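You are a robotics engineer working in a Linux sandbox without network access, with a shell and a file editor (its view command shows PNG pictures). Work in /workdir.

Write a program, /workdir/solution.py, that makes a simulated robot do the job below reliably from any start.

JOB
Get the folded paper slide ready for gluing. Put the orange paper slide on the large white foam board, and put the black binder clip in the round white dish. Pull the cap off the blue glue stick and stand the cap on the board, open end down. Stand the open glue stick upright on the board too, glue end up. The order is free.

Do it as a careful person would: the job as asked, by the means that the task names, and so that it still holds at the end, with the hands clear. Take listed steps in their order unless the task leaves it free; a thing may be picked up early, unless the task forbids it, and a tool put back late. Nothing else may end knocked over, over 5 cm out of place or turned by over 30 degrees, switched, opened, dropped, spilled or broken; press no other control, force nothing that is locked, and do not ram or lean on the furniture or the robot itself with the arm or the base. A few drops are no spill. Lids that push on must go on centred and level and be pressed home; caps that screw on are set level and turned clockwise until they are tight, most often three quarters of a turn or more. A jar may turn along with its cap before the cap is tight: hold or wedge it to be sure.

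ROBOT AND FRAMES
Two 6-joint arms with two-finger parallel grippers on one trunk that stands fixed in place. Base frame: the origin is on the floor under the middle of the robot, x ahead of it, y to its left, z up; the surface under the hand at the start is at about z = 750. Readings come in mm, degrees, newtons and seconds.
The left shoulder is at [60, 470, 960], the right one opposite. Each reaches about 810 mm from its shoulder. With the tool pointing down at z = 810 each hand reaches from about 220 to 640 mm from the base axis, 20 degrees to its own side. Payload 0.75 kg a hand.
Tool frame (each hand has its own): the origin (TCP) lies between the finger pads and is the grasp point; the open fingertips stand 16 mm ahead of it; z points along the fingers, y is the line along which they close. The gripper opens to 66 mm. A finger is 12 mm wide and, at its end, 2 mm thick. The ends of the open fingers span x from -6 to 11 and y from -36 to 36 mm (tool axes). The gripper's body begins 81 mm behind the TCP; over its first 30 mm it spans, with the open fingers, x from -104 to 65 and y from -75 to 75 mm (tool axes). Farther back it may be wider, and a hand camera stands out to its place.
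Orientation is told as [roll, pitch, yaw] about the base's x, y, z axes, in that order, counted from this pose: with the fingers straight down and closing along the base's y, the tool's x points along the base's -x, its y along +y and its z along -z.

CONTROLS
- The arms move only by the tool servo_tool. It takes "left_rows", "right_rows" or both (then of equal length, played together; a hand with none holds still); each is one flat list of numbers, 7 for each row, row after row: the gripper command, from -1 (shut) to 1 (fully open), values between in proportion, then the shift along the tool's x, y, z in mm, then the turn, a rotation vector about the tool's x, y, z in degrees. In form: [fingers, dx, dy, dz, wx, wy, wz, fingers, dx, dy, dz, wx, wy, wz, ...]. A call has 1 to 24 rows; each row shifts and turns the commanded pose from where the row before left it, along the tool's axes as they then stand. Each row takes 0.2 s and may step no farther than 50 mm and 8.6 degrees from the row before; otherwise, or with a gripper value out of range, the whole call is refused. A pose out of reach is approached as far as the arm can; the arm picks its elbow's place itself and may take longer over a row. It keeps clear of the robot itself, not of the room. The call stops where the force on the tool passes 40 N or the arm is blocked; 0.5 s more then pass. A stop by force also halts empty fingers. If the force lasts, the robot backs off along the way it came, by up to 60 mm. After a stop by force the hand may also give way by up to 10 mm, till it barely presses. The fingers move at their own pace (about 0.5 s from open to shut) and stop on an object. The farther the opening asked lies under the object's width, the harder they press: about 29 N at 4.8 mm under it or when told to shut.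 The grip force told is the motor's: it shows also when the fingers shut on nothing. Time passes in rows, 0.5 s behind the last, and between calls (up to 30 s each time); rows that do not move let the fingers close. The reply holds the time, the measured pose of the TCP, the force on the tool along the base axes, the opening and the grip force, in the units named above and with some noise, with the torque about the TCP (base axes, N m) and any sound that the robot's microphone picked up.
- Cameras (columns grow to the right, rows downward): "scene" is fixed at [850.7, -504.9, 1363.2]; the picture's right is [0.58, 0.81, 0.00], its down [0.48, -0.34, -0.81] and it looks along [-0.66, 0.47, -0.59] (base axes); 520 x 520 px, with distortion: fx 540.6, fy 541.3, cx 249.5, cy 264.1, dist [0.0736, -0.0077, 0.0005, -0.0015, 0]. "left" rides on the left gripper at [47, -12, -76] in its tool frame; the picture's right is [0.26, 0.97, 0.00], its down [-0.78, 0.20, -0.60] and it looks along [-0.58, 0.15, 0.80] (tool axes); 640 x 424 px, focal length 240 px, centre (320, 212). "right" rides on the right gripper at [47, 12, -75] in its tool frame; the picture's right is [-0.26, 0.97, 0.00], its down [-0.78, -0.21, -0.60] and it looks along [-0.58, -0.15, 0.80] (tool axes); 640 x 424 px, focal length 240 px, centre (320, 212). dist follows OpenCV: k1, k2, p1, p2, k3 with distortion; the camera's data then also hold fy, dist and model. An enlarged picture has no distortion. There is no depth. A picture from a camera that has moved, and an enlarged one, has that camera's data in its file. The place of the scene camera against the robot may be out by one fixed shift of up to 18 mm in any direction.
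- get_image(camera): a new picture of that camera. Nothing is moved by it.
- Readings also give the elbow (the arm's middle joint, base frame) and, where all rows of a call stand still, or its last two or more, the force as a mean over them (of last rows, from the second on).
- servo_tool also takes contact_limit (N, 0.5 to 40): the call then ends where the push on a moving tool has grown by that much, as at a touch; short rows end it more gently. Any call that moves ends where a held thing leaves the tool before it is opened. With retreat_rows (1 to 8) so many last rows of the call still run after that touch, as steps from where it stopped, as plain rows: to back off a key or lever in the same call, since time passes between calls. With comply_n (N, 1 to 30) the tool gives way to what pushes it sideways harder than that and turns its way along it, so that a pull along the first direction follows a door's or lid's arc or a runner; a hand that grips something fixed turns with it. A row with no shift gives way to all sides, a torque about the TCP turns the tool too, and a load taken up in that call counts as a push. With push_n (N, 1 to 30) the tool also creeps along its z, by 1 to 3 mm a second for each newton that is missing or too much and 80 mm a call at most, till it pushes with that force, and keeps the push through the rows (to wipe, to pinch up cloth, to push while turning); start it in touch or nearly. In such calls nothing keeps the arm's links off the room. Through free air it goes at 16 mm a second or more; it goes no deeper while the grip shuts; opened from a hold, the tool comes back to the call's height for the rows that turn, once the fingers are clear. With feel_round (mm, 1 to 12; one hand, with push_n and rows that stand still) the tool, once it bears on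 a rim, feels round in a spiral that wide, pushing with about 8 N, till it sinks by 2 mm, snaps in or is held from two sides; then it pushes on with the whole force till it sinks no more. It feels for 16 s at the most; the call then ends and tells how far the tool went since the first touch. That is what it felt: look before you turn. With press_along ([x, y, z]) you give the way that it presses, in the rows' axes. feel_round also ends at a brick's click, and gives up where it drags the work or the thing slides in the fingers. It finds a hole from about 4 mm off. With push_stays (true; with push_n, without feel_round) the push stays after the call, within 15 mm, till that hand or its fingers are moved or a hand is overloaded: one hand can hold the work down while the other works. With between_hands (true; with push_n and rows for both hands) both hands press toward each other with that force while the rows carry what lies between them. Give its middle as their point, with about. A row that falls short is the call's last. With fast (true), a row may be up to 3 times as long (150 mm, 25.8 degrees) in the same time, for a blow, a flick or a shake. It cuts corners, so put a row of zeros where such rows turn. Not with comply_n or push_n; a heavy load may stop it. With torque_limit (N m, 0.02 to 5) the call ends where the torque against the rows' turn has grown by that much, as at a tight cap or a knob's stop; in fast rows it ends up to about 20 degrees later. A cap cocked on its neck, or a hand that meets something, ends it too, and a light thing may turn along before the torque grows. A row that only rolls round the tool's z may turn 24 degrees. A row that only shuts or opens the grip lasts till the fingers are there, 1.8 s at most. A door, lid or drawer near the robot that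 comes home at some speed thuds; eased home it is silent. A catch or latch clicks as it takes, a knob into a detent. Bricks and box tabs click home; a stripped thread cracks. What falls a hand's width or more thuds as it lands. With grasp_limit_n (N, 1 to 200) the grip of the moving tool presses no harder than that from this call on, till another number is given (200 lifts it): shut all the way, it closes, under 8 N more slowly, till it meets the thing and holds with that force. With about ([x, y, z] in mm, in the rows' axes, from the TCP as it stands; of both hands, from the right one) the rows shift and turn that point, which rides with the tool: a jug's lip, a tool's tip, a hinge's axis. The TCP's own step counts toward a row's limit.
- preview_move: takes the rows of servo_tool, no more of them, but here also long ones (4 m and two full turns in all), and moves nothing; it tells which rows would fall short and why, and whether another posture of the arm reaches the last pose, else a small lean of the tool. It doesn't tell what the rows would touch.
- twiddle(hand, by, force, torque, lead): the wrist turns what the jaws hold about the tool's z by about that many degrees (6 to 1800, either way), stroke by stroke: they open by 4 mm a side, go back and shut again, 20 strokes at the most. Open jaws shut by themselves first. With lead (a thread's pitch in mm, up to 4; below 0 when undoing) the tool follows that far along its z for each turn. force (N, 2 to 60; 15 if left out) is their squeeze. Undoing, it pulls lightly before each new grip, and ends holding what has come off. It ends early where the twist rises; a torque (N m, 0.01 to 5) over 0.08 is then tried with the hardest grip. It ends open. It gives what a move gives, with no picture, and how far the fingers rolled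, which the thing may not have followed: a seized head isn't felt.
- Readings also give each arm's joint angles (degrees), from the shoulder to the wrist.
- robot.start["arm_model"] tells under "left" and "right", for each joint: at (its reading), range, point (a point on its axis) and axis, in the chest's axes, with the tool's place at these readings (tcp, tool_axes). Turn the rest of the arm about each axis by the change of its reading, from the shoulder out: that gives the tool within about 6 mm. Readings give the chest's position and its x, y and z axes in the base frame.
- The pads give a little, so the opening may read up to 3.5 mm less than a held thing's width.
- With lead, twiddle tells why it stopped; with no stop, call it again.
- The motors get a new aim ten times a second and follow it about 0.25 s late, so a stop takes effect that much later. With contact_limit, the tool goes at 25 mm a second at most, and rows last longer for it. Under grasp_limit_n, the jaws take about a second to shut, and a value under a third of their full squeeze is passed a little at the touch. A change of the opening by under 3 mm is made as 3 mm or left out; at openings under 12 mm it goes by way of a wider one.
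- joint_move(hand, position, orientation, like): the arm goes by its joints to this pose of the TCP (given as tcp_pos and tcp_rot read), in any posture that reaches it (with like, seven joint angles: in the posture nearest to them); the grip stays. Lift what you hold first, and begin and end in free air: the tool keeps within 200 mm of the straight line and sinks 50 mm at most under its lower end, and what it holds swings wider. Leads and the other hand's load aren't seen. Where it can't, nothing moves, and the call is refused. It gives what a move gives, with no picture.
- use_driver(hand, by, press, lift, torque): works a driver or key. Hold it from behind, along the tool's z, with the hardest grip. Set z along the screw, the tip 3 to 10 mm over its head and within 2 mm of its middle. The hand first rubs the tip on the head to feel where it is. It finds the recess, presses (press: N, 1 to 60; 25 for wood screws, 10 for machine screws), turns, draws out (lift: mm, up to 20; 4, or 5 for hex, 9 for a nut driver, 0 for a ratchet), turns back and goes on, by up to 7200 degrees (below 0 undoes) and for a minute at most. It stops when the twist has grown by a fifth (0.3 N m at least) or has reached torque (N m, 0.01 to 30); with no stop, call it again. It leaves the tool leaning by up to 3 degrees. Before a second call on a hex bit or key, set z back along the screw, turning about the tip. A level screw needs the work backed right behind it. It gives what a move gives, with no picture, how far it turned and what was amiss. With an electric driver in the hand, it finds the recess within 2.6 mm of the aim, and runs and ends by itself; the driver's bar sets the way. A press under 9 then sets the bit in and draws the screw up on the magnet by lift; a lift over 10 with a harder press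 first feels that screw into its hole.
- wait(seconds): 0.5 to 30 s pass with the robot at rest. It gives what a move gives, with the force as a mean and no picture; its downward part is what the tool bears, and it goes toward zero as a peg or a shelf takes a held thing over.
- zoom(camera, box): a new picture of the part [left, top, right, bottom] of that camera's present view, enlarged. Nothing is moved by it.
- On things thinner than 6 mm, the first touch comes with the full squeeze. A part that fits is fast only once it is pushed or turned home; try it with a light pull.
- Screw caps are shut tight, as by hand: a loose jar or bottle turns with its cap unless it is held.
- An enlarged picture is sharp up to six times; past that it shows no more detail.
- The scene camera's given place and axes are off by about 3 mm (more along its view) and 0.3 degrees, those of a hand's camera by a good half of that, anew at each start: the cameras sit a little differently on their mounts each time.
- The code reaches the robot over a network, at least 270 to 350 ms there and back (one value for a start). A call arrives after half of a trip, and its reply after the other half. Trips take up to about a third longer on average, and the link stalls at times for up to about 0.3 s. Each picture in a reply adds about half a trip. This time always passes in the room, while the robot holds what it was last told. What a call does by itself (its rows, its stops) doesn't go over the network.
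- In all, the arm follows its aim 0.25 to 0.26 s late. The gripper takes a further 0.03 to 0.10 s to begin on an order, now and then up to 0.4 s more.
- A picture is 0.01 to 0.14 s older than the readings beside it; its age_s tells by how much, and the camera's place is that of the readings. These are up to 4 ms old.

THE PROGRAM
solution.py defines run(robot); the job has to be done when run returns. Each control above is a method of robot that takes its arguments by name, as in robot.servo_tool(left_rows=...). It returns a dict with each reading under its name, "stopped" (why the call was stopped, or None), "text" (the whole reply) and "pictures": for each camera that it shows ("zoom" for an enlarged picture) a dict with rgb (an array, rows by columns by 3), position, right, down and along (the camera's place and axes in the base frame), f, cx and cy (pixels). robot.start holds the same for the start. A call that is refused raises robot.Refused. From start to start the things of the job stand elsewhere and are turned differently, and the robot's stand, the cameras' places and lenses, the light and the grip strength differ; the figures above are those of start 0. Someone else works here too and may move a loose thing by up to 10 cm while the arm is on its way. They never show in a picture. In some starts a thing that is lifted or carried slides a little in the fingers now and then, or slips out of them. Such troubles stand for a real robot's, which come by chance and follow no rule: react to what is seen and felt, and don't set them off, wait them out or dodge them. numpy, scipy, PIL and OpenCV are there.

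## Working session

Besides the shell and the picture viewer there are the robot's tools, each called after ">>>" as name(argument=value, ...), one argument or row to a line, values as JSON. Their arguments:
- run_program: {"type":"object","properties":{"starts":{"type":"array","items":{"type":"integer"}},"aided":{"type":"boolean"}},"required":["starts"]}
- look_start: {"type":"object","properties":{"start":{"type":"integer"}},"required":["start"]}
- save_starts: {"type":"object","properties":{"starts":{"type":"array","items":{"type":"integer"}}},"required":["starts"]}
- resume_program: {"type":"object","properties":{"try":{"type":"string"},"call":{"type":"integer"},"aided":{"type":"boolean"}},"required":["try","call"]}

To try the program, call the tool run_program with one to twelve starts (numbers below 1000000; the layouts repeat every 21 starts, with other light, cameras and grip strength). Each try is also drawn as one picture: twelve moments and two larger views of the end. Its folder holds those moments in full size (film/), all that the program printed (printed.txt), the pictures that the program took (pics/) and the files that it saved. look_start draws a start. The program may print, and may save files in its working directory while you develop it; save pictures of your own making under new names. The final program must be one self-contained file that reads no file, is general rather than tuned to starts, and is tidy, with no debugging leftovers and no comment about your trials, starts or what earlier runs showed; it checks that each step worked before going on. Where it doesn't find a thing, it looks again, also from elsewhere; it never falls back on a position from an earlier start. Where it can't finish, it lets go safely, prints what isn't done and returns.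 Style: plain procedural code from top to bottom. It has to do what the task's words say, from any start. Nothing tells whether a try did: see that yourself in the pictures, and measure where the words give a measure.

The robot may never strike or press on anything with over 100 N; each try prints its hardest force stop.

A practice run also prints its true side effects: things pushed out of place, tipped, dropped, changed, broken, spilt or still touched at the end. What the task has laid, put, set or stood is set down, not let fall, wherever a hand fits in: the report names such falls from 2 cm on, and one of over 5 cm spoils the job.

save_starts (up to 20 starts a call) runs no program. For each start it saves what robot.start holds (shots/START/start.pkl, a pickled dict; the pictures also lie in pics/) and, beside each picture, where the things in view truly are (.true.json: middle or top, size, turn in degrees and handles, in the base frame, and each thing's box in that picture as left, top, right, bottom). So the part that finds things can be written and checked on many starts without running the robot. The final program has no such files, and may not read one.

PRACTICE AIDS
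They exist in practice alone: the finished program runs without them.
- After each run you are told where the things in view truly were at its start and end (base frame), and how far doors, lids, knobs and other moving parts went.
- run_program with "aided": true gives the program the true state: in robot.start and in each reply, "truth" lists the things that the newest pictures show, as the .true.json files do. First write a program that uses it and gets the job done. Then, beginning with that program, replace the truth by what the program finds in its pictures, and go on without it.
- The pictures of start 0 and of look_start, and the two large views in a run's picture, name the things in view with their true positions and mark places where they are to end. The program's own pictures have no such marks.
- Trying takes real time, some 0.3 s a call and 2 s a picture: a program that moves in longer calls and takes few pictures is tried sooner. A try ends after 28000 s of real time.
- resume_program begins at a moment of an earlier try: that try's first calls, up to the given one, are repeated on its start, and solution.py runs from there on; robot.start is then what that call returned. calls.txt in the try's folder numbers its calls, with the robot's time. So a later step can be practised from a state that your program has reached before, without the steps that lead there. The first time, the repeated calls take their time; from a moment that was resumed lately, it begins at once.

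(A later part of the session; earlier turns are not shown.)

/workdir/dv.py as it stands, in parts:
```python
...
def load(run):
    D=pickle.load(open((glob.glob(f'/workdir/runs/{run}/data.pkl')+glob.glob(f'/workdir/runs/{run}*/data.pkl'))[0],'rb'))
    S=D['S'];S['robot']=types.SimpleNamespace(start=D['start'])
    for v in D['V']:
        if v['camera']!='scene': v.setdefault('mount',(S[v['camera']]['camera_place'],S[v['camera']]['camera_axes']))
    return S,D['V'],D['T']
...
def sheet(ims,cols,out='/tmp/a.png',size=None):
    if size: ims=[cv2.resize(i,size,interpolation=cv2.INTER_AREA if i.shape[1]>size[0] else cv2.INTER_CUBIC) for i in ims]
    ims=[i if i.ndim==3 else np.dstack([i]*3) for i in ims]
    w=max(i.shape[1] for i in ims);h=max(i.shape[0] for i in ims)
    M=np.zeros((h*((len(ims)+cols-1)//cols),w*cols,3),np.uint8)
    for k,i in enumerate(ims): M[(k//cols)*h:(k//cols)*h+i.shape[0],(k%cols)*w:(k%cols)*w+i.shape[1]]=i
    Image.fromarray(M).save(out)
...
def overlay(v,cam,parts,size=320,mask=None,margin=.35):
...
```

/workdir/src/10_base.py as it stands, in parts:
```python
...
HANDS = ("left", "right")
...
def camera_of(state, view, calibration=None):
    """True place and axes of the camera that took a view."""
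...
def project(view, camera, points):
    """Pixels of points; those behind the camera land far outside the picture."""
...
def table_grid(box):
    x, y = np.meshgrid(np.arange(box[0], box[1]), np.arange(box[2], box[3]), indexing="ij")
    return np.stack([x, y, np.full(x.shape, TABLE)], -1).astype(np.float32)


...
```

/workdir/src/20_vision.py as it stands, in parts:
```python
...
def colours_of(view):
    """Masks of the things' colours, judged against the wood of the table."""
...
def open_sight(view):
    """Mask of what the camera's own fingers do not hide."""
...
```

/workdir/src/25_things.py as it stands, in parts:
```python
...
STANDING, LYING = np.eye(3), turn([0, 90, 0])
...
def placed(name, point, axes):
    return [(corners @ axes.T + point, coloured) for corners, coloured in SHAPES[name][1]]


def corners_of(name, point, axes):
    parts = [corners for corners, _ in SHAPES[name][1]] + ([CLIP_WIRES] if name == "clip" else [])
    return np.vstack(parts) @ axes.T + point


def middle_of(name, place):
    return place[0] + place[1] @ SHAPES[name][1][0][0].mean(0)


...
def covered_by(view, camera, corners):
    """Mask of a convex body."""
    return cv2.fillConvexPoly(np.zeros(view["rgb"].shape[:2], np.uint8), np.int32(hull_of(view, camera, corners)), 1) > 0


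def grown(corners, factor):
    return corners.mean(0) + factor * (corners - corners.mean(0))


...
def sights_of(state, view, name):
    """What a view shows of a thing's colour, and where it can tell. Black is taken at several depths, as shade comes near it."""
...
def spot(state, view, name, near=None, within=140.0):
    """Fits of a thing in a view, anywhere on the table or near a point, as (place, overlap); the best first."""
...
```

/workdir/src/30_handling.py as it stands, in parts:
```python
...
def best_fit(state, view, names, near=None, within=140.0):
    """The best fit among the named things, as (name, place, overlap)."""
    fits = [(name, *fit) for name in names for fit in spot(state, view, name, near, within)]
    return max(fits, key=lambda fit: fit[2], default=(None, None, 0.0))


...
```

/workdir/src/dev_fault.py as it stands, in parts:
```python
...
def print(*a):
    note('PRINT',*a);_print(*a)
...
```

```bash
cd /workdir; head -30 runs/015_start15/log.txt | cut -c1-220; ls runs/015_start17; tail -5 runs/015_start17/printed.txt; tail -5 runs/015_start17/calls.txt | cut -c1-200
```

```text
14 v2 survey board [328.7 198.1 750. ] y180 up1.0 0.98
14 v2 survey dish [ 382. -178.  750.] y0 up1.0 0.92
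14 v2 survey slide [511.5  61.4 750. ] y-23 up1.0 0.93
14 v2 survey clip [500.7 -19.9 750. ] y23 up1.0 0.94
14 v2 survey shut stick [388.8 -32.6 750. ] y0 up1.0 0.89
14 v2 TRUTH paper slide [506  63 761] yNone tNone; binder clip [493 -17 758] y22.0 t0; ramekin [ 373 -176  773] y69.0 t0; glue stick [380 -30 791] y-90.0 t0
20 v3 ('board',) [328.7 198.1 752.5] board [331.2 197.9 750. ] y-0 up1.0 0.96
30 v4 unmatched
30 v4 ('shut stick', 'open stick') [388.8 -32.6 818. ] shut stick [354.1 -56.8 750. ] y0 up1.0 0.61
34 v5 unmatched
34 v5 ('shut stick', 'open stick') [354.1 -56.8 818. ] open stick [351.6 -65.9 750. ] y0 up1.0 0.54
46 v7 unmatched
46 v7 ('shut stick', 'open stick') [390.4 -31.5 818. ] shut stick [354.3 -56.1 750. ] y0 up1.0 0.63
50 v8 unmatched
50 v8 ('shut stick', 'open stick') [354.3 -56.1 818. ] open stick [351.3 -66.  750. ] y0 up1.0 0.54
60 v9 ('shut stick', 'open stick') [354.9  -2.1 760.5] shut stick [390.2 -31.6 750. ] y0 up1.0 0.75
71 v10 unmatched
71 v10 ('shut stick', 'open stick') [390.2 -31.6 818. ] shut stick [354.6 -56.6 750. ] y0 up1.0 0.62
75 v11 unmatched
75 v11 ('shut stick', 'open stick') [354.6 -56.6 818. ] open stick [351.  -66.5 750. ] y0 up1.0 0.56
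85 v12 ('shut stick', 'open stick') [358.9  -5.2 760.5] shut stick [389.8 -31.1 750. ] y0 up1.0 0.74
95 v13 unmatched
95 v13 ('shut stick', 'open stick') [389.8 -31.1 818. ] shut stick [354.7 -56.  750. ] y0 up1.0 0.62
99 v14 unmatched
99 v14 ('shut stick', 'open stick') [354.7 -56.  818. ] open stick [351.2 -65.9 750. ] y0 up1.0 0.54
122 v16 unmatched
122 v16 ('shut stick', 'open stick') [390.5 -32.3 818. ] shut stick [354.5 -56.3 750. ] y0 up1.0 0.63
126 v17 unmatched
126 v17 ('shut stick', 'open stick') [354.5 -56.3 818. ] open stick [351.5 -66.  750. ] y0 up1.0 0.54
130 v18 unmatched
calls.txt
film
film.png
pics
printed.txt
solution.py
the dish has been moved
the clip is not to be found
the clip is not to be found
the clip is not to be found
the clip is not to be found
347 654.0 s servo_tool
348 654.3 s get_image
349 655.4 s get_image
350 659.0 s servo_tool
351 659.3 s get_image
```

```bash
cd /workdir && free -m; cat /sys/fs/cgroup/memory.max /sys/fs/cgroup/memory.events /sys/fs/cgroup/memory.peak 2>/dev/null; ls -la --time-style=full-iso runs/015_start17 runs/015_start17/pics | tail -12; ls -la --time-style=full-iso runs/015_start1*/printed.txt runs/015_start1*/data.pkl
```

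```text
               total        used        free      shared  buff/cache   available
Mem:            3984         332        3485          13         392        3652
Swap:              0           0           0
-rw-r--r-- 1 agent agent    198 1970-01-01 00:00:00.000000000 +0000 381_right.json
-rw-r--r-- 1 agent agent 346533 1970-01-01 00:00:00.000000000 +0000 381_right.png
-rw-r--r-- 1 agent agent    193 1970-01-01 00:00:00.000000000 +0000 383_right.json
-rw-r--r-- 1 agent agent 356793 1970-01-01 00:00:00.000000000 +0000 383_right.png
-rw-r--r-- 1 agent agent    196 1970-01-01 00:00:00.000000000 +0000 385_right.json
-rw-r--r-- 1 agent agent 343741 1970-01-01 00:00:00.000000000 +0000 385_right.png
-rw-r--r-- 1 agent agent    275 1970-01-01 00:00:00.000000000 +0000 388_scene.json
-rw-r--r-- 1 agent agent 373273 1970-01-01 00:00:00.000000000 +0000 388_scene.png
-rw-r--r-- 1 agent agent    275 1970-01-01 00:00:00.000000000 +0000 389_scene.json
-rw-r--r-- 1 agent agent 373243 1970-01-01 00:00:00.000000000 +0000 389_scene.png
-rw-r--r-- 1 agent agent    195 1970-01-01 00:00:00.000000000 +0000 391_right.json
-rw-r--r-- 1 agent agent 355104 1970-01-01 00:00:00.000000000 +0000 391_right.png
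-rw-r--r-- 1 agent agent  76211581 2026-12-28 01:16:40.766177616 +0000 runs/015_start11/data.pkl
-rw-r--r-- 1 agent agent       370 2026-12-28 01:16:40.727346967 +0000 runs/015_start11/printed.txt
-rw-r--r-- 1 agent agent  72144131 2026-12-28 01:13:25.258170470 +0000 runs/015_start12/data.pkl
-rw-r--r-- 1 agent agent        56 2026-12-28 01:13:25.186170467 +0000 runs/015_start12/printed.txt
-rw-r--r-- 1 agent agent 252166780 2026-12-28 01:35:39.978219253 +0000 runs/015_start15/data.pkl
-rw-r--r-- 1 agent agent       451 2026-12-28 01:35:39.847654561 +0000 runs/015_start15/printed.txt
-rw-r--r-- 1 agent agent  85986097 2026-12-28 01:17:02.310178403 +0000 runs/015_start16/data.pkl
-rw-r--r-- 1 agent agent       424 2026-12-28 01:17:02.246178401 +0000 runs/015_start16/printed.txt
-rw-r--r-- 1 agent agent       200 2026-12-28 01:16:07.866176413 +0000 runs/015_start17/printed.txt
-rw-r--r-- 1 agent agent  95758860 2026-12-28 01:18:40.818182003 +0000 runs/015_start18/data.pkl
-rw-r--r-- 1 agent agent       288 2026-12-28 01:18:40.758182001 +0000 runs/015_start18/printed.txt
-rw-r--r-- 1 agent agent 138107341 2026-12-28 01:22:49.882191106 +0000 runs/015_start19/data.pkl
-rw-r--r-- 1 agent agent       210 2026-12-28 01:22:49.806191104 +0000 runs/015_start19/printed.txt
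```

```bash
cd /workdir && cat > /tmp/c15.py <<'EOF'
exec(open('dv.py').read())
note=lambda *a:None
S,V,T=load('015_start15')
print([ (i,v['camera'],v.get('matched')) for i,v in enumerate(V[:40])])
for h in HANDS: print(h,S[h]['matches'],S[h]['camera_shift'])
print(V[2]['cal'][:6]);print(V[2]['cal'][6:22]);print(V[2]['cal'][22:])
print(S['calibration'][:6]);print(S['calibration'][6:22]);print(S['calibration'][22:])
sheet([S['robot'].start['pictures']['right']['rgb'],V[1]['rgb'],V[4]['rgb'],V[5]['rgb']],2)
EOF
python3 /tmp/c15.py
```

```text
[(0, 'left', None), (1, 'right', None), (2, 'scene', None), (3, 'left', True), (4, 'right', False), (5, 'right', False), (6, 'scene', None), (7, 'right', False), (8, 'right', False), (9, 'left', True), (10, 'right', False), (11, 'right', False), (12, 'left', True), (13, 'right', False), (14, 'right', False), (15, 'left', True), (16, 'right', False), (17, 'right', False), (18, 'right', False), (19, 'right', False), (20, 'left', True), (21, 'right', False), (22, 'right', False), (23, 'right', False), (24, 'left', True), (25, 'left', True), (26, 'right', False), (27, 'right', False), (28, 'right', False), (29, 'right', False), (30, 'right', False), (31, 'right', False), (32, 'right', False), (33, 'right', False), (34, 'scene', None), (35, 'left', True), (36, 'right', False), (37, 'right', False), (38, 'scene', None), (39, 'right', False)]
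left 76 [-0.52  1.41  0.25]
right 7 [-1.24  0.05  1.81]
[ 6.3   5.73 -8.87 -0.07  0.02 -0.13]
[ 0.03  0.24 -0.2   0.68 -3.04 -1.93  0.25  0.13 -0.01 -0.02  0.33 -0.27  0.33  0.22  0.18  0.05]
[0. 0. 0. 0. 0. 0. 0. 0. 0. 0. 0. 0. 0. 0. 0. 0.]
[ 2.52 -1.06 -7.06  0.   -0.08 -0.63]
[ 0.48  0.51 -1.06  0.52 -3.27 -1.93  0.22 -0.9  -0.25  0.57  1.75  1.03 -0.83  0.28  0.18 -0.04]
[ 1.91  0.97 -0.96 -8.97  1.53  0.05 -0.05  0.54  0.27 -0.07 -2.67  0.79  0.84  0.47  0.11  0.01]
```

```bash
cd /workdir && grep -n -A34 FAULT runs/015_start11/log.txt | cut -c1-200 | sed 's/paper slide[^;]*;//;s/binder clip[^;]*;//;s/ramekin[^;]*;//'; echo; grep -n -A50 FAULT runs/015_start12/log.txt | cut -c1-260| sed 's/paper slide[^;]*;//;s/binder clip[^;]*;//;s/ramekin[^;]*;//'
```

```text
38:166 v18 FAULT invert cap
39-173 v18 PRINT there is no way to carry the cap
40-190 v19 TRUTH    glue stick [318 128 796] y-81.0 t0; glue stick cap [315 104 766] y-3.0 
41-196 v20 ('board',) [313.7 202.8 752.5] board [312.7 202.5 750. ] y0 up1.0 0.95
42-202 v21 ('shut stick', 'open stick') [314.1 121.5 819.1] open stick [311.6 132.3 755. ] y0 up1.0 0.79
43-208 v22 TRUTH    glue stick [318 128 796] y-81.0 t0; glue stick cap [315 104 766] y-3.0 
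44-212 v23 ('board',) [312.7 202.5 752.5] board [312.7 202.4 750. ] y0 up1.0 0.95
45-224 v24 ('cap',) [311.1 108.9 764.8] cap [310.9 109.2 755. ] y0 up1.0 0.76
46-224 v24 plan cap left [310.  112.6 777.8] [ 0.18 -0.68 -0.71] goals_for
47-237 v25 left 110.00 cap [308.7 112.4 755. ] y0 up1.0 0.43
48-237 v25 PRINT the cap is no longer where it was
49-246 v26 TRUTH    glue stick [318 128 796] y-81.0 t0; glue stick cap [315 104 766] y-3.0 
50-251 v27 ('board',) [312.7 202.4 752.5] board [313.1 202.7 750. ] y0 up1.0 0.95
51-260 v28 ('cap',) [310.9 109.2 766.5] cap [311.  109.4 755. ] y0 up1.0 0.76
52-260 v28 plan cap left [310.1 112.8 777.8] [ 0.18 -0.68 -0.71] goals_for
53-276 v29 left 110.00 cap [309.  112.9 755. ] y0 up1.0 0.39
54-276 v29 PRINT the cap is no longer where it was
55-285 v30 TRUTH    glue stick [318 128 796] y-81.0 t0; glue stick cap [315 104 766] y-3.0 
56-290 v31 ('board',) [313.1 202.7 752.5] board [313.1 202.8 750. ] y0 up1.0 0.95
57-300 v32 ('cap',) [311.  109.4 766.5] cap [311.1 109.2 755. ] y0 up1.0 0.75
58-300 v32 plan cap left [310.2 112.6 777.8] [ 0.18 -0.68 -0.71] goals_for
59-315 v33 left 110.00 cap [308.9 112.3 755. ] y0 up1.0 0.43
60-315 v33 PRINT the cap is no longer where it was
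61-324 v34 TRUTH    glue stick [318 128 796] y-81.0 t0; glue stick cap [315 104 766] y-3.0 
62-329 v35 ('board',) [313.1 202.8 752.5] board [313.1 202.8 750. ] y0 up1.0 0.95
63-338 v36 ('cap',) [311.1 109.2 766.5] cap [311.1 109.3 755. ] y0 up1.0 0.77
64-338 v36 plan cap left [310.2 112.7 777.8] [ 0.18 -0.68 -0.71] goals_for
65-353 v37 left 110.00 cap [308.9 112.5 755. ] y0 up1.0 0.41
66-353 v37 PRINT the cap is no longer where it was
67-362 v38 TRUTH    glue stick [318 128 796] y-81.0 t0; glue stick cap [315 104 766] y-3.0 
68-367 v39 ('board',) [313.1 202.8 752.5] board [313.2 202.8 750. ] y0 up1.0 0.95
69-377 v40 ('cap',) [311.1 109.3 766.5] cap [311.1 109.3 755. ] y0 up1.0 0.76
70-377 v40 plan cap left [310.2 112.8 777.8] [ 0.18 -0.68 -0.71] goals_for
71-393 v41 left 110.00 cap [308.9 112.4 755. ] y0 up1.0 0.42
72-393 v41 PRINT the cap is no longer where it was

41:167 v21 FAULT drop cap
42-179 v21 PRINT the cap has slipped out
43-188 v22 TRUTH    glue stick [322  69 796] y-71.0 t0; glue stick cap [304 160 766] y12.0 t90
44-196 v23 ('board',) [320.4 150.7 752.5] board [320.9 150.  750. ] y-0 up1.0 0.93
45-202 v24 ('shut stick', 'open stick') [321.   69.8 819. ] open stick [322.5  69.9 755. ] y0 up1.0 0.85
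46-208 v25 TRUTH    glue stick [322  69 796] y-71.0 t0; glue stick cap [304 160 766] y12.0 t90
47-213 v26 ('board',) [320.9 150.  752.5] board [320.8 150.1 750. ] y-0 up1.0 0.93
48-219 v27 ('cap',) [320.1  91.1 750. ] cap [304.9 161.7 755. ] y0 up1.0 0.91
49-223 v28 ('cap',) [304.9 161.7 766.5] cap [304.8 161.8 755. ] y0 up1.0 0.85
50-223 v28 hollow -0.3407746 -2.0765877
51-223 v28 plan cap left [303.9 165.2 777.8] [ 0.18 -0.68 -0.71] goals_for
52-231 v29 unmatched
53-231 v29 left 110.00 cap [305.4 161.2 755. ] y0 up1.0 0.82
54-231 v29 hollow -0.2207301 -2.1017141
55-234 v30 unmatched
56-234 v30 left 45.00 cap [306.1 160.5 755. ] y0 up1.0 0.77
57-234 v30 hollow 0.02953129 -2.1872685
58-243 v30 gripped 20.00 [ 0.4 -1.4  0.1]
59-243 v30 carry cap [320.6 120.1 750. ] y0 up1.0 [ 0.18 -0.68 -0.71]
60-244 v31 held cap [ 0.17  0.   -0.86] [-0.   2.9 -0. ] 0.73
61-247 v32 held cap [ 1.   0.  -0.7] [-0.   4.6  0. ] 0.74
62-247 v32 bare 0.00
63-252 v33 held cap [ 0.57  0.   -0.65] [ 0.   3.3 -0. ] 0.70
64-256 v33 down [ 1.5 -1.1  1.3]
65-256 v34 held cap [-0.08  0.   -0.6 ] [-0.   1.8 -0. ] 0.70
66-269 v35 TRUTH    glue stick [323  68 796] y-71.0 t0; glue stick cap [320 117 766] y14.0 t90
67-276 v36 ('board',) [320.8 150.1 752.5] board [321.7 149.  750. ] y-0 up1.0 0.94
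68-282 v37 ('cap',) [321.7 119.8 767.6] cap [320.4 118.7 755. ] y0 up1.0 0.85
69-282 v37 hollow -0.35264552 -2.0654182
70-287 v38 TRUTH    glue stick [323  68 796] y-71.0 t0; glue stick cap [320 117 766] y14.0 t90
71-292 v39 ('board',) [321.7 149.  752.5] board [321.5 149.1 750. ] y-0 up1.0 0.94
72-295 v40 ('slide',) [489.1  20.  762.2] slide [501.8  14.2 750. ] y-24 up1.0 0.98
73-295 v40 plan slide left [515.9  34.4 778.2] [ 0.04 -0.55 -0.84] goals_for
74-301 v41 left 110.00 slide [502.   14.1 750. ] y-24 up1.0 0.98
75-304 v42 left 45.00 slide [502.1  14.  750. ] y-24 up1.0 0.98
76-314 v42 gripped 1.30 [-0.7 -0.4 -1. ]
77-314 v42 carry slide [321.8 207.1 750. ] y0 up1.0 [ 0.04 -0.55 -0.84]
78-316 v43 share 1.00
79-324 v44 share 1.00
80-324 v44 bare 0.19
81-326 v45 share 1.00
82-330 v45 down [-0.1  -0.24 -0.56]
83-330 v46 share 1.00
84-340 v47 TRUTH    glue stick [323  68 796] y-71.0 t0; glue stick cap [320 117 766] y14.0 t90
85-347 v48 ('board',) [321.5 149.1 752.5] board [321.5 148.9 750. ] y-0 up1.0 0.78
86-350 v49 ('slide',) [312.3 209.4 767.1] slide [325.8 202.7 755. ] y-20 up1.0 0.94
87-354 v50 TRUTH    glue stick [323  68 796] y-71.0 t0; glue stick cap [320 117 766] y14.0 t90
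88-361 v51 ('dish',) [ 290. -284.  773.] dish [ 291. -284.  750.] y0 up1.0 1.00
89-365 v52 ('clip',) [ 491.7 -145.7  753.9] clip [ 494.4 -145.6  750. ] y-179 up1.0 0.89
90-365 v52 plan clip right [ 495.4 -145.6  770. ] [ 0.  0. -1.] goals_for
91-371 v53 right 110.00 clip [ 494.1 -145.6  750. ] y180 up1.0 0.97
```

```bash
cd /workdir && cat > /tmp/cv.py <<'EOF'
import sys
exec(open('dv.py').read())
ims=[]
for spec in sys.argv[1:]:
    r,idx=spec.split(':')
    S,V,T=load(r)
    for i in idx.split(','):
        v=V[int(i)];S['calibration']=v['cal']
        nx=[w for w in V[int(i)+1:] if 'cap' in w['places']]
        pl=nx[0]['places']['cap'] if nx else S['places']['cap']
        cam=camera_of(S,v)
        px=project(v,cam,middle_of('cap',pl));k=260/ (np.ptp(project(v,cam,corners_of('cap',*pl)),axis=0).max()*2)
        M=np.array([[k,0,130-k*px[0]],[0,k,130-k*px[1]]])
        im=cv2.warpAffine(v['rgb'],M,(260,260),flags=cv2.INTER_CUBIC);cv2.putText(im,r[-2:]+':'+i,(3,16),0,.6,(255,0,0),2);ims.append(im)
sheet(ims,6)
EOF
grep -n -A30 "FAULT topple cap" runs/015_start18/log.txt | cut -c1-260| sed 's/paper slide[^;]*;//;s/binder clip[^;]*;//;s/ramekin[^;]*;//'; python3 /tmp/cv.py 015_start12:27,28,29,30,37 015_start11:24,25
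```

```text
39:152 v18 FAULT topple cap
40-160 v18 PRINT the cap has slipped out
41-179 v19 TRUTH    glue stick [323 120 796] y-90.0 t0
42-186 v20 ('board',) [323.5 198.9 752.5] board [323.2 198.4 750. ] y-0 up1.0 0.97
43-193 v21 ('shut stick', 'open stick') [323.1 120.9 819.1] open stick [325.3 119.5 755. ] y0 up1.0 0.83
44-198 v22 TRUTH    glue stick [323 120 796] y-90.0 t0
45-202 v23 ('board',) [323.2 198.4 752.5] board [323.1 198.4 750. ] y-0 up1.0 0.97
46-208 v24 ('cap',) [328.1 111.6 750. ] None None 0.00
47-219 v26 ('cap',) [342.8   5.1 760.5] cap [342.9   6.7 750. ] y0 up1.0 0.80
48-219 v26 hollow -0.38189775 -2.0728292
49-219 v26 plan cap left [339.8   8.5 772.8] [ 0.61 -0.35 -0.71] goals_for
50-231 v27 left 110.00 cap [350.1  -5.1 760.5] y112 up0.0 0.75
51-231 v27 PRINT the cap has been moved
52-241 v28 TRUTH    glue stick [323 120 796] y-90.0 t0
53-246 v29 ('board',) [323.1 198.4 752.5] board [323.6 198.5 750. ] y-0 up1.0 0.97
54-251 v30 ('cap',) [345.9   5.6 760.5] cap [343.4   6.6 750. ] y0 up1.0 0.80
55-251 v30 hollow -0.3836136 -2.0797827
56-251 v30 plan cap left [340.4   8.4 772.8] [ 0.61 -0.35 -0.71] goals_for
57-263 v31 left 110.00 cap [350.8  -5.  760.5] y114 up0.0 0.74
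58-263 v31 PRINT the cap has been moved
59-273 v32 TRUTH    glue stick [323 120 796] y-90.0 t0
60-278 v33 ('board',) [323.6 198.5 752.5] board [323.6 198.5 750. ] y-0 up1.0 0.97
61-284 v34 ('cap',) [346.1   5.5 760.5] cap [343.4   6.5 750. ] y0 up1.0 0.80
62-284 v34 hollow -0.3851161 -2.0260074
63-284 v34 plan cap left [340.4   8.2 772.8] [ 0.61 -0.35 -0.71] goals_for
64-295 v35 left 110.00 cap [350.6  -5.2 760.5] y113 up0.0 0.75
65-295 v35 PRINT the cap has been moved
66-305 v36 TRUTH    glue stick [323 120 796] y-90.0 t0
67-310 v37 ('board',) [323.6 198.5 752.5] board [323.8 198.5 750. ] y-0 up1.0 0.97
68-316 v38 ('cap',) [346.2   5.4 760.5] cap [343.5   6.6 750. ] y0 up1.0 0.79
69-316 v38 hollow -0.38083255 -2.0959895
```

View /tmp/a.png

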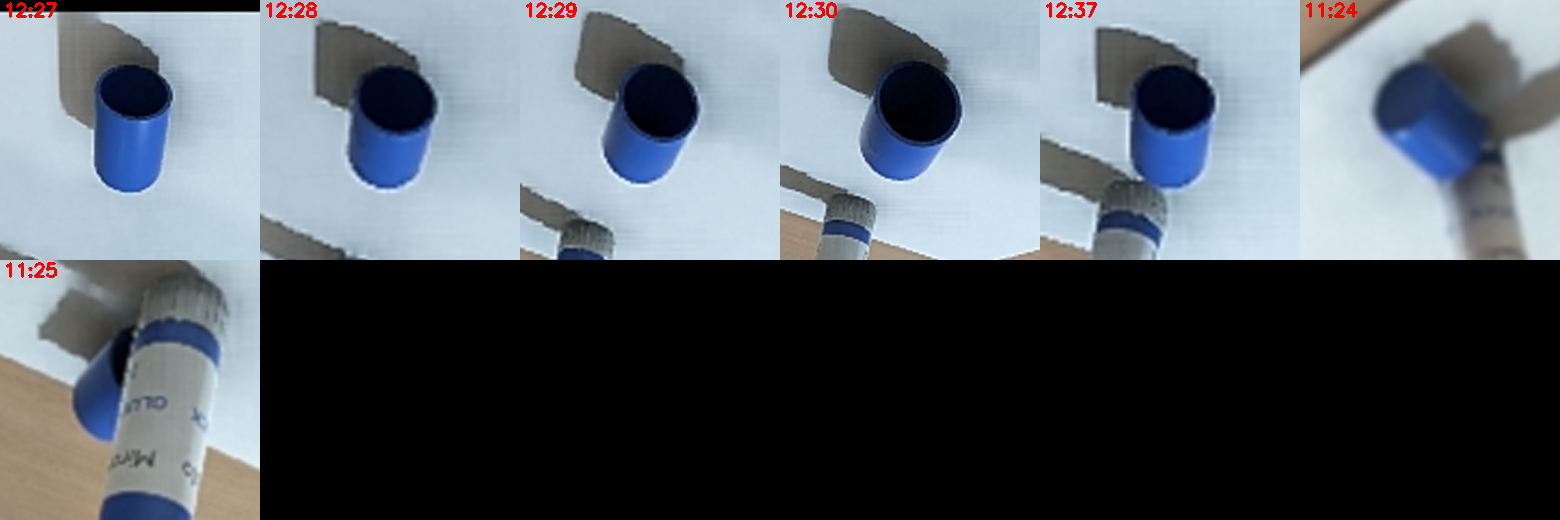

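```bash
cd /workdir && f(){ cut -c1-230| sed 's/paper slide[^;]*;//;s/ramekin[^;]*;//' | grep -v "('board',)"; }; grep -A75 "FAULT topple open" runs/015_start16/log.txt | f | grep -v "slide\|share" | head -52; echo; grep -A22 "FAULT drop shut" runs/015_start19/log.txt | f;  echo; grep -A46 "FAULT topple clip" runs/015_start19/log.txt | f
```

```text
207 v28 FAULT topple open
217 v29 ('open stick',) [327.1  72.9 816.5] open stick [326.5  72.8 755. ] y0 up1.0 0.64
229 v31 ('open stick',) [327.5  72.  816.5] open stick [326.9  72.8 755. ] y0 up1.0 0.70
235 v32 left 110.00 open stick [327.2  72.8 755. ] y0 up1.0 0.74
238 v33 left 45.00 open stick [327.   72.6 755. ] y0 up1.0 0.83
248 v33 gripped 18.90 [ 1.6 -1.8  1. ]
255 v33 PRINT the open stick has slipped out
264 v34 survey shut stick [306.2 190.5 765.5] y-69 up0.0 0.74
264 v34 TRUTH  binder clip [496 -61 758] y68.0 t0;  glue stick [330  48 765] y14.0 t90; glue stick cap [329 122 766] y-71.0 t0
294 v38 gripped 1.60 [-0.  -0.4  1.1]
303 v40 bare 0.25
308 v41 down [ 0.6 -1.1 -0.3]
318 v43 TRUTH  binder clip [496 -61 758] y68.0 t0;  glue stick [330  48 765] y14.0 t90; glue stick cap [329 122 766] y-71.0 t0
332 v46 TRUTH  binder clip [496 -61 758] y68.0 t0;  glue stick [330  48 765] y14.0 t90; glue stick cap [329 122 766] y-71.0 t0
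339 v47 ('dish',) [ 262. -282.  773.] dish [ 262. -281.  750.] y0 up1.0 1.00
343 v48 ('clip',) [498.8 -55.9 753.9] clip [499.1 -55.5 750. ] y-111 up1.0 0.88
343 v48 plan clip right [498.6 -56.9 771.1] [ 0.06  0.16 -0.98] goals_for
349 v49 right 110.00 clip [499.6 -56.5 750. ] y-112 up1.0 0.94
352 v50 right 45.00 clip [498.8 -58.1 750. ] y67 up1.0 0.88
362 v50 gripped 31.00 [-0.6   0.43 -0.69]
362 v50 FAULT drop clip
370 v50 PRINT the clip has slipped out
379 v51 survey clip [ 428.1 -165.8  750. ] y103 up1.0 0.88
379 v51 TRUTH  binder clip [ 424 -167  753] y104.0 t140;  glue stick [330  48 765] y14.0 t90; glue stick cap [329 122 766] y-71.0 t0
385 v52 ('dish',) [ 262. -281.  773.] dish [ 263. -281.  750.] y0 up1.0 1.00
389 v53 ('clip',) [ 428.2 -166.3  753.9] clip [ 429.3 -165.   750. ] y104 up1.0 0.93
389 v53 plan clip right [ 428.  -160.2  770. ] [ 0.  0. -1.] goals_for
396 v54 right 110.00 clip [ 429.3 -164.9  750. ] y-76 up1.0 0.94
399 v55 right 45.00 clip [ 429.1 -164.8  750. ] y-76 up1.0 0.93
405 v55 gripped 31.30 [ 0.42  0.2  -0.19]
405 v55 carry clip [ 263. -281.  750.] y0 up1.0 [-0. -0. -1.]
413 v57 dish [ 263. -281.  750.] y0 up1.0 0.98
419 v58 down [0.1 1.2 1.9]
430 v60 TRUTH  binder clip [ 261 -284  761] y104.0 t140;  glue stick [330  48 765] y14.0 t90; glue stick cap [329 122 766] y-71.0 t0
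436 v61 ('dish',) [ 263. -281.  773.] dish [ 265. -279.  750.] y0 up1.0 1.00
438 v62 ('clip',) [ 264.7 -284.2  763.6] clip [ 267.8 -283.5  758. ] y101 up1.0 0.89
442 v63 TRUTH  binder clip [ 261 -284  761] y104.0 t140;  glue stick [330  48 765] y14.0 t90; glue stick cap [329 122 766] y-71.0 t0
453 v65 ('shut stick', 'open stick') [330.5 127.  765.5] shut stick [345.   51.7 765.5] y100 up0.0 0.70
453 v65 plan shut stick left [336.2 103.5 773.8] [ 0.08 -0.49 -0.87] goals_for
466 v66 left 110.00 shut stick [325.   61.6 765.5] y84 up0.0 0.51
466 v66 PRINT the shut stick is no longer where it was
476 v67 TRUTH  binder clip [ 261 -284  761] y104.0 t140;  glue stick [330  48 765] y14.0 t90; glue stick cap [329 122 766] y-71.0 t0
487 v69 ('shut stick', 'open stick') [333.7 118.7 765.5] shut stick [343.9  51.6 765.5] y99 up0.0 0.71
487 v69 plan shut stick left [335.8 103.6 773.8] [ 0.08 -0.49 -0.87] goals_for
500 v70 left 110.00 shut stick [326.   61.5 765.5] y84 up0.0 0.51
500 v70 PRINT the shut stick is no longer where it was
510 v71 TRUTH  binder clip [ 261 -284  761] y104.0 t140;  glue stick [330  48 765] y14.0 t90; glue stick cap [329 122 766] y-71.0 t0
521 v73 ('shut stick', 'open stick') [333.4 118.8 765.5] shut stick [345.7  52.3 765.5] y100 up0.0 0.71
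521 v73 plan shut stick left [336.4 104.  773.8] [ 0.09 -0.49 -0.87] goals_for
534 v74 left 110.00 shut stick [325.5  61.6 765.5] y84 up0.0 0.51
534 v74 PRINT the shut stick is no longer where it was
544 v75 TRUTH  binder clip [ 261 -284  761] y104.0 t140;  glue stick [330  48 765] y14.0 t90; glue stick cap [329 122 766] y-71.0 t0

50 v6 FAULT drop shut stick
56 v6 PRINT the shut stick has slipped out
67 v7 survey shut stick [353.6  -5.1 750. ] y0 up1.0 0.91
67 v7 TRUTH  binder clip [468 -43 758] y-10.0 t0;  glue stick [350  -6 791] y-90.0 t0
83 v9 ('shut stick', 'open stick') [353.6  -5.1 818. ] shut stick [354.1  -4.2 750. ] y0 up1.0 0.78
83 v9 plan shut stick left [353.2  -0.8 832.8] [ 0.18 -0.68 -0.71] goals_for
96 v10 left 110.00 shut stick [354.2  -5.3 750. ] y0 up1.0 0.86
99 v11 left 45.00 shut stick [354.2  -5.3 750. ] y0 up1.0 0.89
108 v11 gripped 19.50 [-0.45  0.31 -0.25]
108 v11 carry shut stick [324.2  70.6 750. ] y0 up1.0 [ 0.19 -0.68 -0.71]
110 v12 held shut stick [-0.5   0.    0.39] [-0.   -0.48  0.  ] 0.94
113 v13 held shut stick [ 0.03  0.   -0.04] [-0.    0.04  0.  ] 0.94
113 v13 bare 0.00
115 v14 held shut stick [0.01 0.   0.03] [ 0.   -0.01  0.  ] 0.94
119 v14 down [ 0.8  -0.88  0.08]
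119 v15 held shut stick [ 0.01  0.   -0.  ] [-0.    0.01 -0.  ] 0.94
130 v16 TRUTH  binder clip [468 -43 758] y-10.0 t0;  glue stick [321  69 796] y-90.0 t0; glue stick cap [321  69 827] y-90.0 t0
144 v18 ('shut stick', 'open stick') [325.3  69.8 822.4] shut stick [325.4  68.9 755. ] y0 up1.0 0.90
157 v19 unmatched
157 v19 right 110.00 shut stick [326.1  66.8 755. ] y0 up1.0 0.87
160 v20 unmatched

390 v50 FAULT topple clip
390 v50 PRINT a place is out of the right hand's reach
401 v51 TRUTH  binder clip [469 -42 758] y-11.0 t0;  glue stick [319  66 796] y-91.0 t0; glue stick cap [322 123 766] y-95.0 t0
408 v52 ('dish',) [ 350. -171.  773.] dish [ 351. -170.  750.] y0 up1.0 0.95
412 v53 ('clip',) [472.  -41.4 753.9] clip [474.2 -40.1 750. ] y169 up1.0 0.89
412 v53 plan clip right [472.7 -39.9 771.1] [ 0.17 -0.03 -0.98] goals_for
419 v54 right 110.00 clip [475.  -40.3 750. ] y168 up1.0 0.93
423 v55 right 45.00 clip [473.  -39.9 750. ] y-12 up1.0 0.95
437 v55 gripped 31.20 [-0.87 -0.24 -0.61]
437 v55 carry clip [ 351. -170.  750.] y0 up1.0 [ 0. -0. -1.]
444 v57 dish [ 351. -169.  750.] y0 up1.0 0.91
450 v58 down [-1.2 -0.4  1.7]
460 v60 TRUTH  binder clip [ 347 -172  766] y-11.0 t0;  glue stick [319  66 796] y-91.0 t0; glue stick cap [322 123 766] y-95.0 t0
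466 v61 ('dish',) [ 351. -170.  773.] dish [ 351. -169.  750.] y0 up1.0 0.96
468 v62 ('clip',) [ 350.8 -169.9  768.5] clip [ 354.6 -170.2  758. ] y166 up1.0 0.57
477 v64 ('clip',) [ 350.2 -173.6  761.9] clip [ 355.1 -170.3  758. ] y168 up1.0 0.63
494 v66 ('clip',) [ 360.4 -170.   761.9] clip [ 355.  -170.4  758. ] y172 up1.0 0.63
512 v68 ('clip',) [ 367.8 -197.2  761.9] clip [ 355.3 -170.7  758. ] y170 up1.0 0.62
535 v72 ('clip',) [ 356.4 -170.4  761.9] clip [ 355.6 -170.4  758. ] y171 up1.0 0.70
539 v73 TRUTH  binder clip [ 347 -172  766] y-11.0 t0;  glue stick [319  66 796] y-91.0 t0; glue stick cap [322 123 766] y-95.0 t0
551 v75 ('shut stick', 'open stick') [324.2  66.2 816.5] open stick [325.2  67.2 755. ] y0 up1.0 0.78
557 v76 TRUTH  binder clip [ 347 -172  766] y-11.0 t0;  glue stick [319  66 796] y-91.0 t0; glue stick cap [322 123 766] y-95.0 t0
568 v78 ('cap',) [326.3 122.1 766.5] cap [327.1 123.3 755. ] y0 up1.0 0.87
573 v79 TRUTH  binder clip [ 347 -172  766] y-11.0 t0;  glue stick [319  66 796] y-91.0 t0; glue stick cap [322 123 766] y-95.0 t0
581 v81 ('slide',) [314.9 204.2 767.2] slide [328.5 200.4 755. ] y-21 up1.0 0.92
585 v82 TRUTH  binder clip [ 347 -172  766] y-11.0 t0;  glue stick [319  66 796] y-91.0 t0; glue stick cap [322 123 766] y-95.0 t0
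590 v83 ('dish',) [ 351. -169.  773.] dish [ 352. -170.  750.] y0 up1.0 0.97
592 v84 ('clip',) [ 356.1 -170.5  761.9] clip [ 355.3 -170.3  758. ] y171 up1.0 0.60
600 v86 ('clip',) [ 350.2 -174.   761.9] clip [ 355.1 -170.4  758. ] y168 up1.0 0.58
618 v88 ('clip',) [ 357.2 -171.1  761.9] clip [ 355.4 -170.6  758. ] y170 up1.0 0.66
658 v95 PRINT the clip is not to be found
662 v96 survey clip [ 350.5 -174.   758. ] y13 up1.0 0.76
662 v96 TRUTH  binder clip [ 347 -172  766] y-11.0 t0;  glue stick [319  66 796] y-91.0 t0; glue stick cap [322 123 766] y-95.0 t0
667 v97 ('dish',) [ 352. -170.  773.] dish [ 351. -170.  750.] y0 up1.0 0.96
669 v98 ('clip',) [ 350.1 -174.1  761.9] clip [ 356.4 -170.3  758. ] y169 up1.0 0.66
678 v100 ('clip',) [ 350.1 -173.9  761.9] clip [ 354.9 -170.5  758. ] y167 up1.0 0.68
682 v101 TRUTH  binder clip [ 347 -172  766] y-11.0 t0;  glue stick [319  66 796] y-91.0 t0; glue stick cap [322 123 766] y-95.0 t0
693 v103 ('shut stick', 'open stick') [325.2  67.2 816.5] open stick [325.1  67.1 755. ] y0 up1.0 0.78
699 v104 TRUTH  binder clip [ 347 -172  766] y-11.0 t0;  glue stick [319  66 796] y-91.0 t0; glue stick cap [322 123 766] y-95.0 t0
710 v106 ('cap',) [327.1 123.3 766.5] cap [327.  123.3 755. ] y0 up1.0 0.87
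716 v107 TRUTH  binder clip [ 347 -172  766] y-11.0 t0;  glue stick [319  66 796] y-91.0 t0; glue stick cap [322 123 766] y-95.0 t0
```

```bash
cd /workdir && cat > /tmp/cv2.py <<'EOF'
exec(open('dv.py').read())
note=lambda *a:None
ims=[]
S,V,T=load('015_start19')
for i in (62,84):
    v=V[i];S['calibration']=v['cal'];S['places']=dict(v['places'])
    n,pl,ov=best_fit(S,v,('clip',),S['places']['dish'][0]);cam=camera_of(S,v)
    ims.append(overlay(v,cam,placed('clip',*pl),size=320,margin=2.5))
    ims.append(np.uint8(np.clip(overlay(dict(v,rgb=np.dstack([np.clip(colours_of(v)['darkness']*120,0,255).astype(np.uint8)]*3)),cam,placed('clip',*pl),size=320,margin=2.5),0,255)))
S,V,T=load('015_start16')
for i in (29,31):
    v=V[i];S['calibration']=v['cal'];S['places']=dict(v['places'])
    n,pl,ov=best_fit(S,v,('open stick',),np.array([327,72,750.]));cam=camera_of(S,v);print(ov)
    ims.append(overlay(v,cam,placed(n,*pl),size=320,margin=.6,mask=sights_of(S,v,n)[0][2]))
ims+= [V[65]['rgb'][:320,160:480],V[66]['rgb'][:320,160:480]]
sheet(ims,4)
EOF
python3 /tmp/cv2.py
```

```text
Traceback (most recent call last):
  File "/tmp/cv2.py", line 1, in <module>
    exec(open('dv.py').read())
    ~~~~^^^^^^^^^^^^^^^^^^^^^^
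  File "<string>", line 3, in <module>
  File "/workdir/src/10_base.py", line 9, in <module>
    import cv2
  File "/tmp/cv2.py", line 1, in <module>
    exec(open('dv.py').read())
    ~~~~^^^^^^^^^^^^^^^^^^^^^^
  File "<string>", line 3, in <module>
  File "/workdir/src/25_things.py", line 28, in <module>
    STANDING, LYING = np.eye(3), turn([0, 90, 0])
                                 ~~~~^^^^^^^^^^^^
  File "/workdir/src/10_base.py", line 70, in turn
    return cv2.Rodrigues(np.radians(np.asarray(vector, float)))[0]
           ^^^^^^^^^^^^^
AttributeError: module 'cv2' has no attribute 'Rodrigues' (consider renaming '/tmp/cv2.py' if it has the same name as a library you intended to import)
```

View /tmp/a.png

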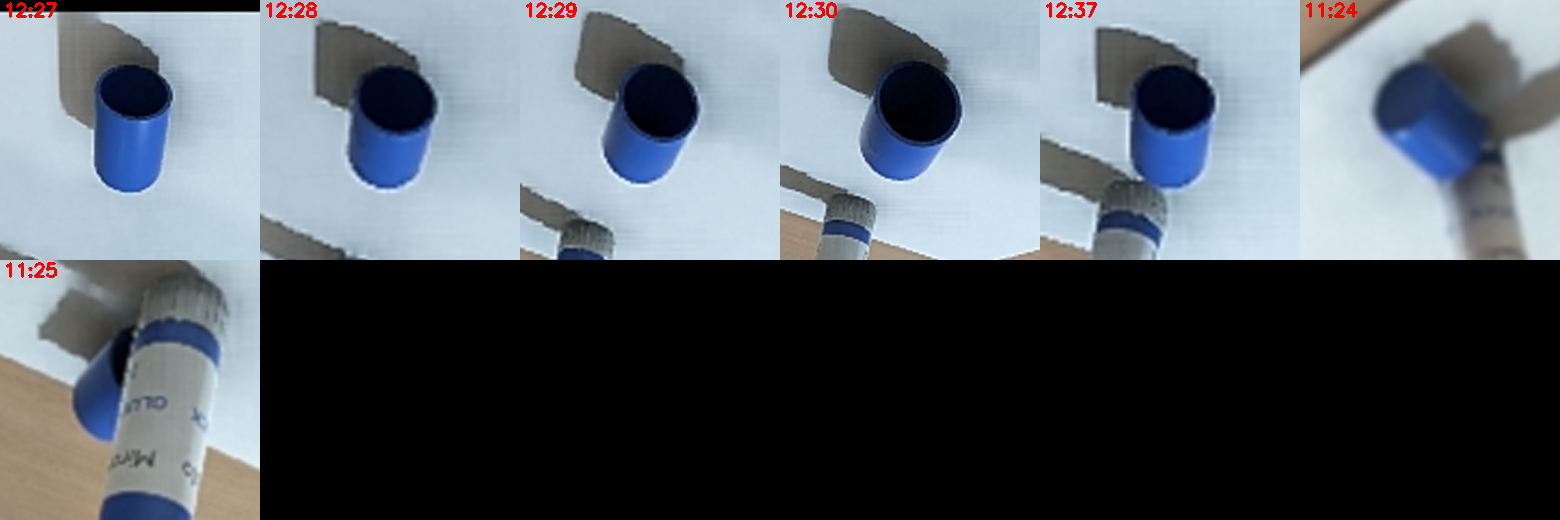

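```bash
cd /workdir && mv /tmp/cv2.py /tmp/vw2.py; rm -rf /tmp/__pycache__; python3 /tmp/vw2.py
```

```text
0.6442831215970962
0.6994535519125683
```

View /tmp/a.png

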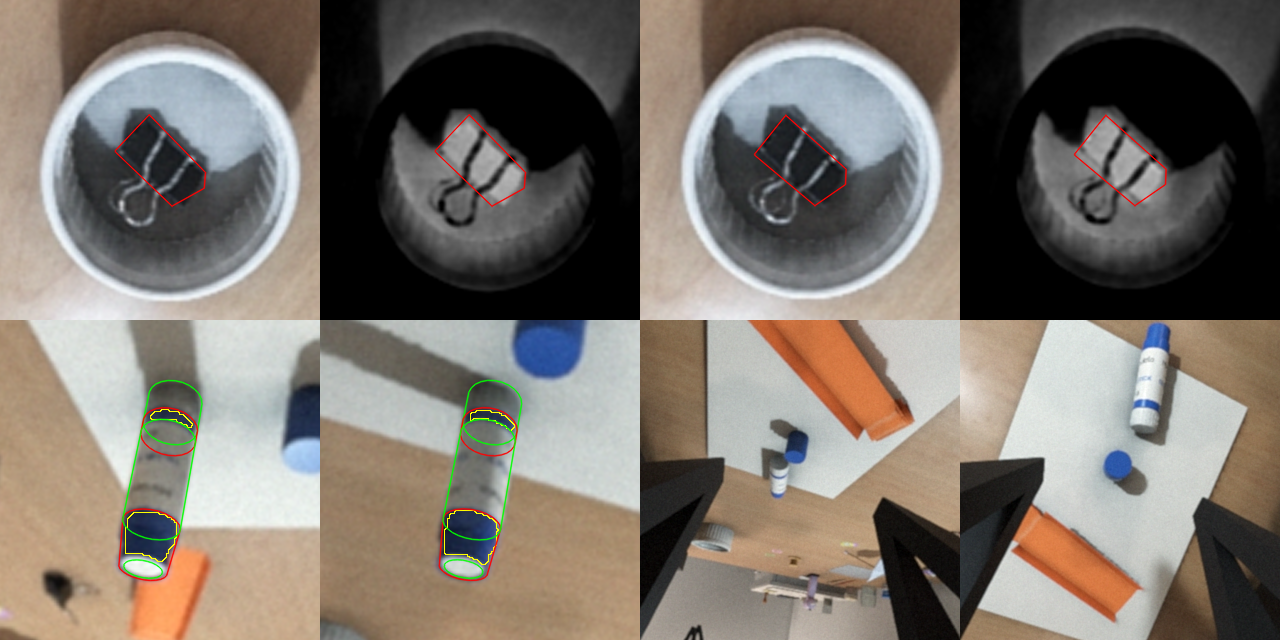

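```bash
cd /workdir && cat > /tmp/t3.py <<'EOF'
exec(open('dv.py').read())
note=lambda *a:None
import re,os
# collect small test sets
DISH=[];ROUNDV=[]
for run in sorted(glob.glob('runs/01[2345]_*')):
    r=os.path.basename(run)
    if not os.path.exists(run+'/data.pkl'): continue
    S,V,T=load(r);full=False;lastclip=False;n={True:0,False:0}
    S0={k:v for k,v in S.items() if k not in('robot','map')}
    for l in open(run+'/log.txt'):
        if ' carry clip' in l: lastclip=True
        if ' down ' in l and lastclip: full=True
        m=re.match(r"\d+ v(\d+) \('(dish|clip)',\) \[(.*?)\]",l)
        if m:
            v=V[int(m[1])]
            if m[2]=='dish' and 'None' not in l and n[full]<2:
                pl=np.array(re.findall(r'\[(.*?)\]',l)[1].split(),float)
                DISH.append((r,int(m[1]),full,S0,v,pl));n[full]+=1
        m=re.match(r"\d+ v(\d+) (\(.*?\)|left \S+|right \S+) (\[.*?\] )?(cap|open stick|shut stick) \[(.*?)\] y(\S+) up(\S+) (\S+)",l)
        if m and sum(x[0]==r for x in ROUNDV)<16: ROUNDV.append((r,int(m[1]),m[4],S0,V[int(m[1])],np.array(m[5].split(),float),float(m[6]),float(m[7]),float(m[8]),m[2]))
pickle.dump((DISH,ROUNDV),open('/tmp/sets.pkl','wb'));print(len(DISH),len(ROUNDV))
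EOF
python3 /tmp/t3.py; cat > /tmp/t4.py <<'EOF'
exec(open('dv.py').read())
note=lambda *a:None
DISH,_=pickle.load(open('/tmp/sets.pkl','rb'))
so=stands_out
def stands_out(view,camera,corners):
    darkness, body = colours_of(view)["darkness"], covered_by(view, camera, corners)
    border = covered_by(view, camera, grown(corners, 1.5)) & ~body & open_sight(view)
    C.append(np.median(darkness[body]) - np.percentile(darkness[border], 70) if body.any() and border.any() else 0);return 1
fr=fit_resting
def fit_resting(*a):
    n=len(C);r=fr(*a)
    if len(C)>n: R.append((r[1],C[-1]))
    return r
for r,i,full,S,v,pl in DISH:
    S=dict(S,calibration=v['cal'],places=dict(v['places'],dish=(pl,STANDING)));C=[];R=[]
    spot(S,v,'clip',pl,40)
    R=np.array(R+[(0,0)]);k=np.argmax(R[:,0]*np.clip(R[:,1]/.3,0,1))
    print(r,i,full,R[k])
EOF
python3 /tmp/t4.py | sort -k3,3 -s
```

```text
64 283
012_start0 44 False [0 0]
013_start1 42 False [0.49 0.22]
013_start1 47 False [0.54 0.26]
013_start2 42 False [0.49 0.17]
013_start3 43 False [0.46 0.31]
013_start4 42 False [0.49 0.3 ]
013_start5 42 False [0.6  0.31]
013_start6 42 False [0.56 0.34]
014_start1 42 False [0.54 0.26]
014_start10 45 False [0.55 0.31]
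014_start13 44 False [0 0]
014_start14 44 False [0.28 0.15]
014_start6 42 False [0.53 0.27]
014_start7 42 False [0.56 0.34]
014_start8 42 False [0.58 0.31]
014_start9 43 False [0.52 0.33]
015_start11 67 False [0.53 0.21]
015_start12 51 False [0.57 0.24]
015_start15 283 False [0.56 0.28]
015_start16 47 False [0.65 0.35]
015_start16 52 False [0.69 0.33]
015_start18 78 False [0.46 0.19]
015_start19 47 False [0.52 0.26]
015_start19 52 False [0.48 0.22]
012_start0 53 True [0.8  0.59]
012_start0 65 True [0.86 0.6 ]
013_start2 51 True [0.92 0.71]
013_start2 68 True [0.93 0.66]
013_start3 52 True [0.48 0.24]
013_start3 61 True [0.75 0.48]
013_start4 51 True [0.94 0.93]
013_start4 63 True [0.89 0.91]
013_start5 51 True [0.6  0.33]
013_start5 60 True [0.92 0.74]
013_start6 51 True [0.5  0.29]
013_start6 57 True [0.64 0.26]
014_start1 51 True [0.92 0.93]
014_start1 63 True [0.9  0.94]
014_start10 54 True [0.92 0.7 ]
014_start10 67 True [0.92 0.67]
014_start13 53 True [0 0]
014_start13 62 True [0.95 0.74]
014_start14 53 True [0.54 0.13]
014_start14 62 True [0.89 0.49]
014_start6 51 True [0.55 0.29]
014_start6 60 True [0.82 0.62]
014_start7 51 True [0.85 0.58]
014_start7 67 True [0.83 0.59]
014_start8 51 True [0.94 0.86]
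014_start8 63 True [0.93 0.81]
014_start9 52 True [0.52 0.36]
014_start9 61 True [0.94 1.05]
015_start11 76 True [0.84 0.67]
015_start11 85 True [0.8 0.7]
015_start12 60 True [0.81 0.47]
015_start12 73 True [0.82 0.45]
015_start15 295 True [0.89 1.09]
015_start15 301 True [0.92 1.03]
015_start16 61 True [0.86 0.86]
015_start16 91 True [0.9  0.89]
015_start18 87 True [0.85 0.29]
015_start18 105 True [0.86 0.33]
015_start19 61 True [0.73 0.41]
015_start19 83 True [0.77 0.4 ]
```

```bash
cd /workdir && cat > /tmp/t5.py <<'EOF'
exec(open('dv.py').read())
note=lambda *a:None
DISH,_=pickle.load(open('/tmp/sets.pkl','rb'))
ims=[]
for r,i,full,S,v,pl in DISH:
    S=dict(S,calibration=v['cal']);cam=camera_of(S,v)
    g=table_grid((-50,50,-50,50))+np.float32([pl[0],pl[1],14])
    px=project(v,cam,g).astype(np.float32)
    im=cv2.resize(cv2.remap(v['rgb'],px[...,0],px[...,1],cv2.INTER_LINEAR),(150,150),interpolation=cv2.INTER_CUBIC)
    cv2.putText(im,r[2]+'_'+r[9:]+':%d'%i,(2,12),0,.45,(255,0,0),1);ims.append(im)
sheet(ims,11)
EOF
python3 /tmp/t5.py
```

```text
(no output)
```

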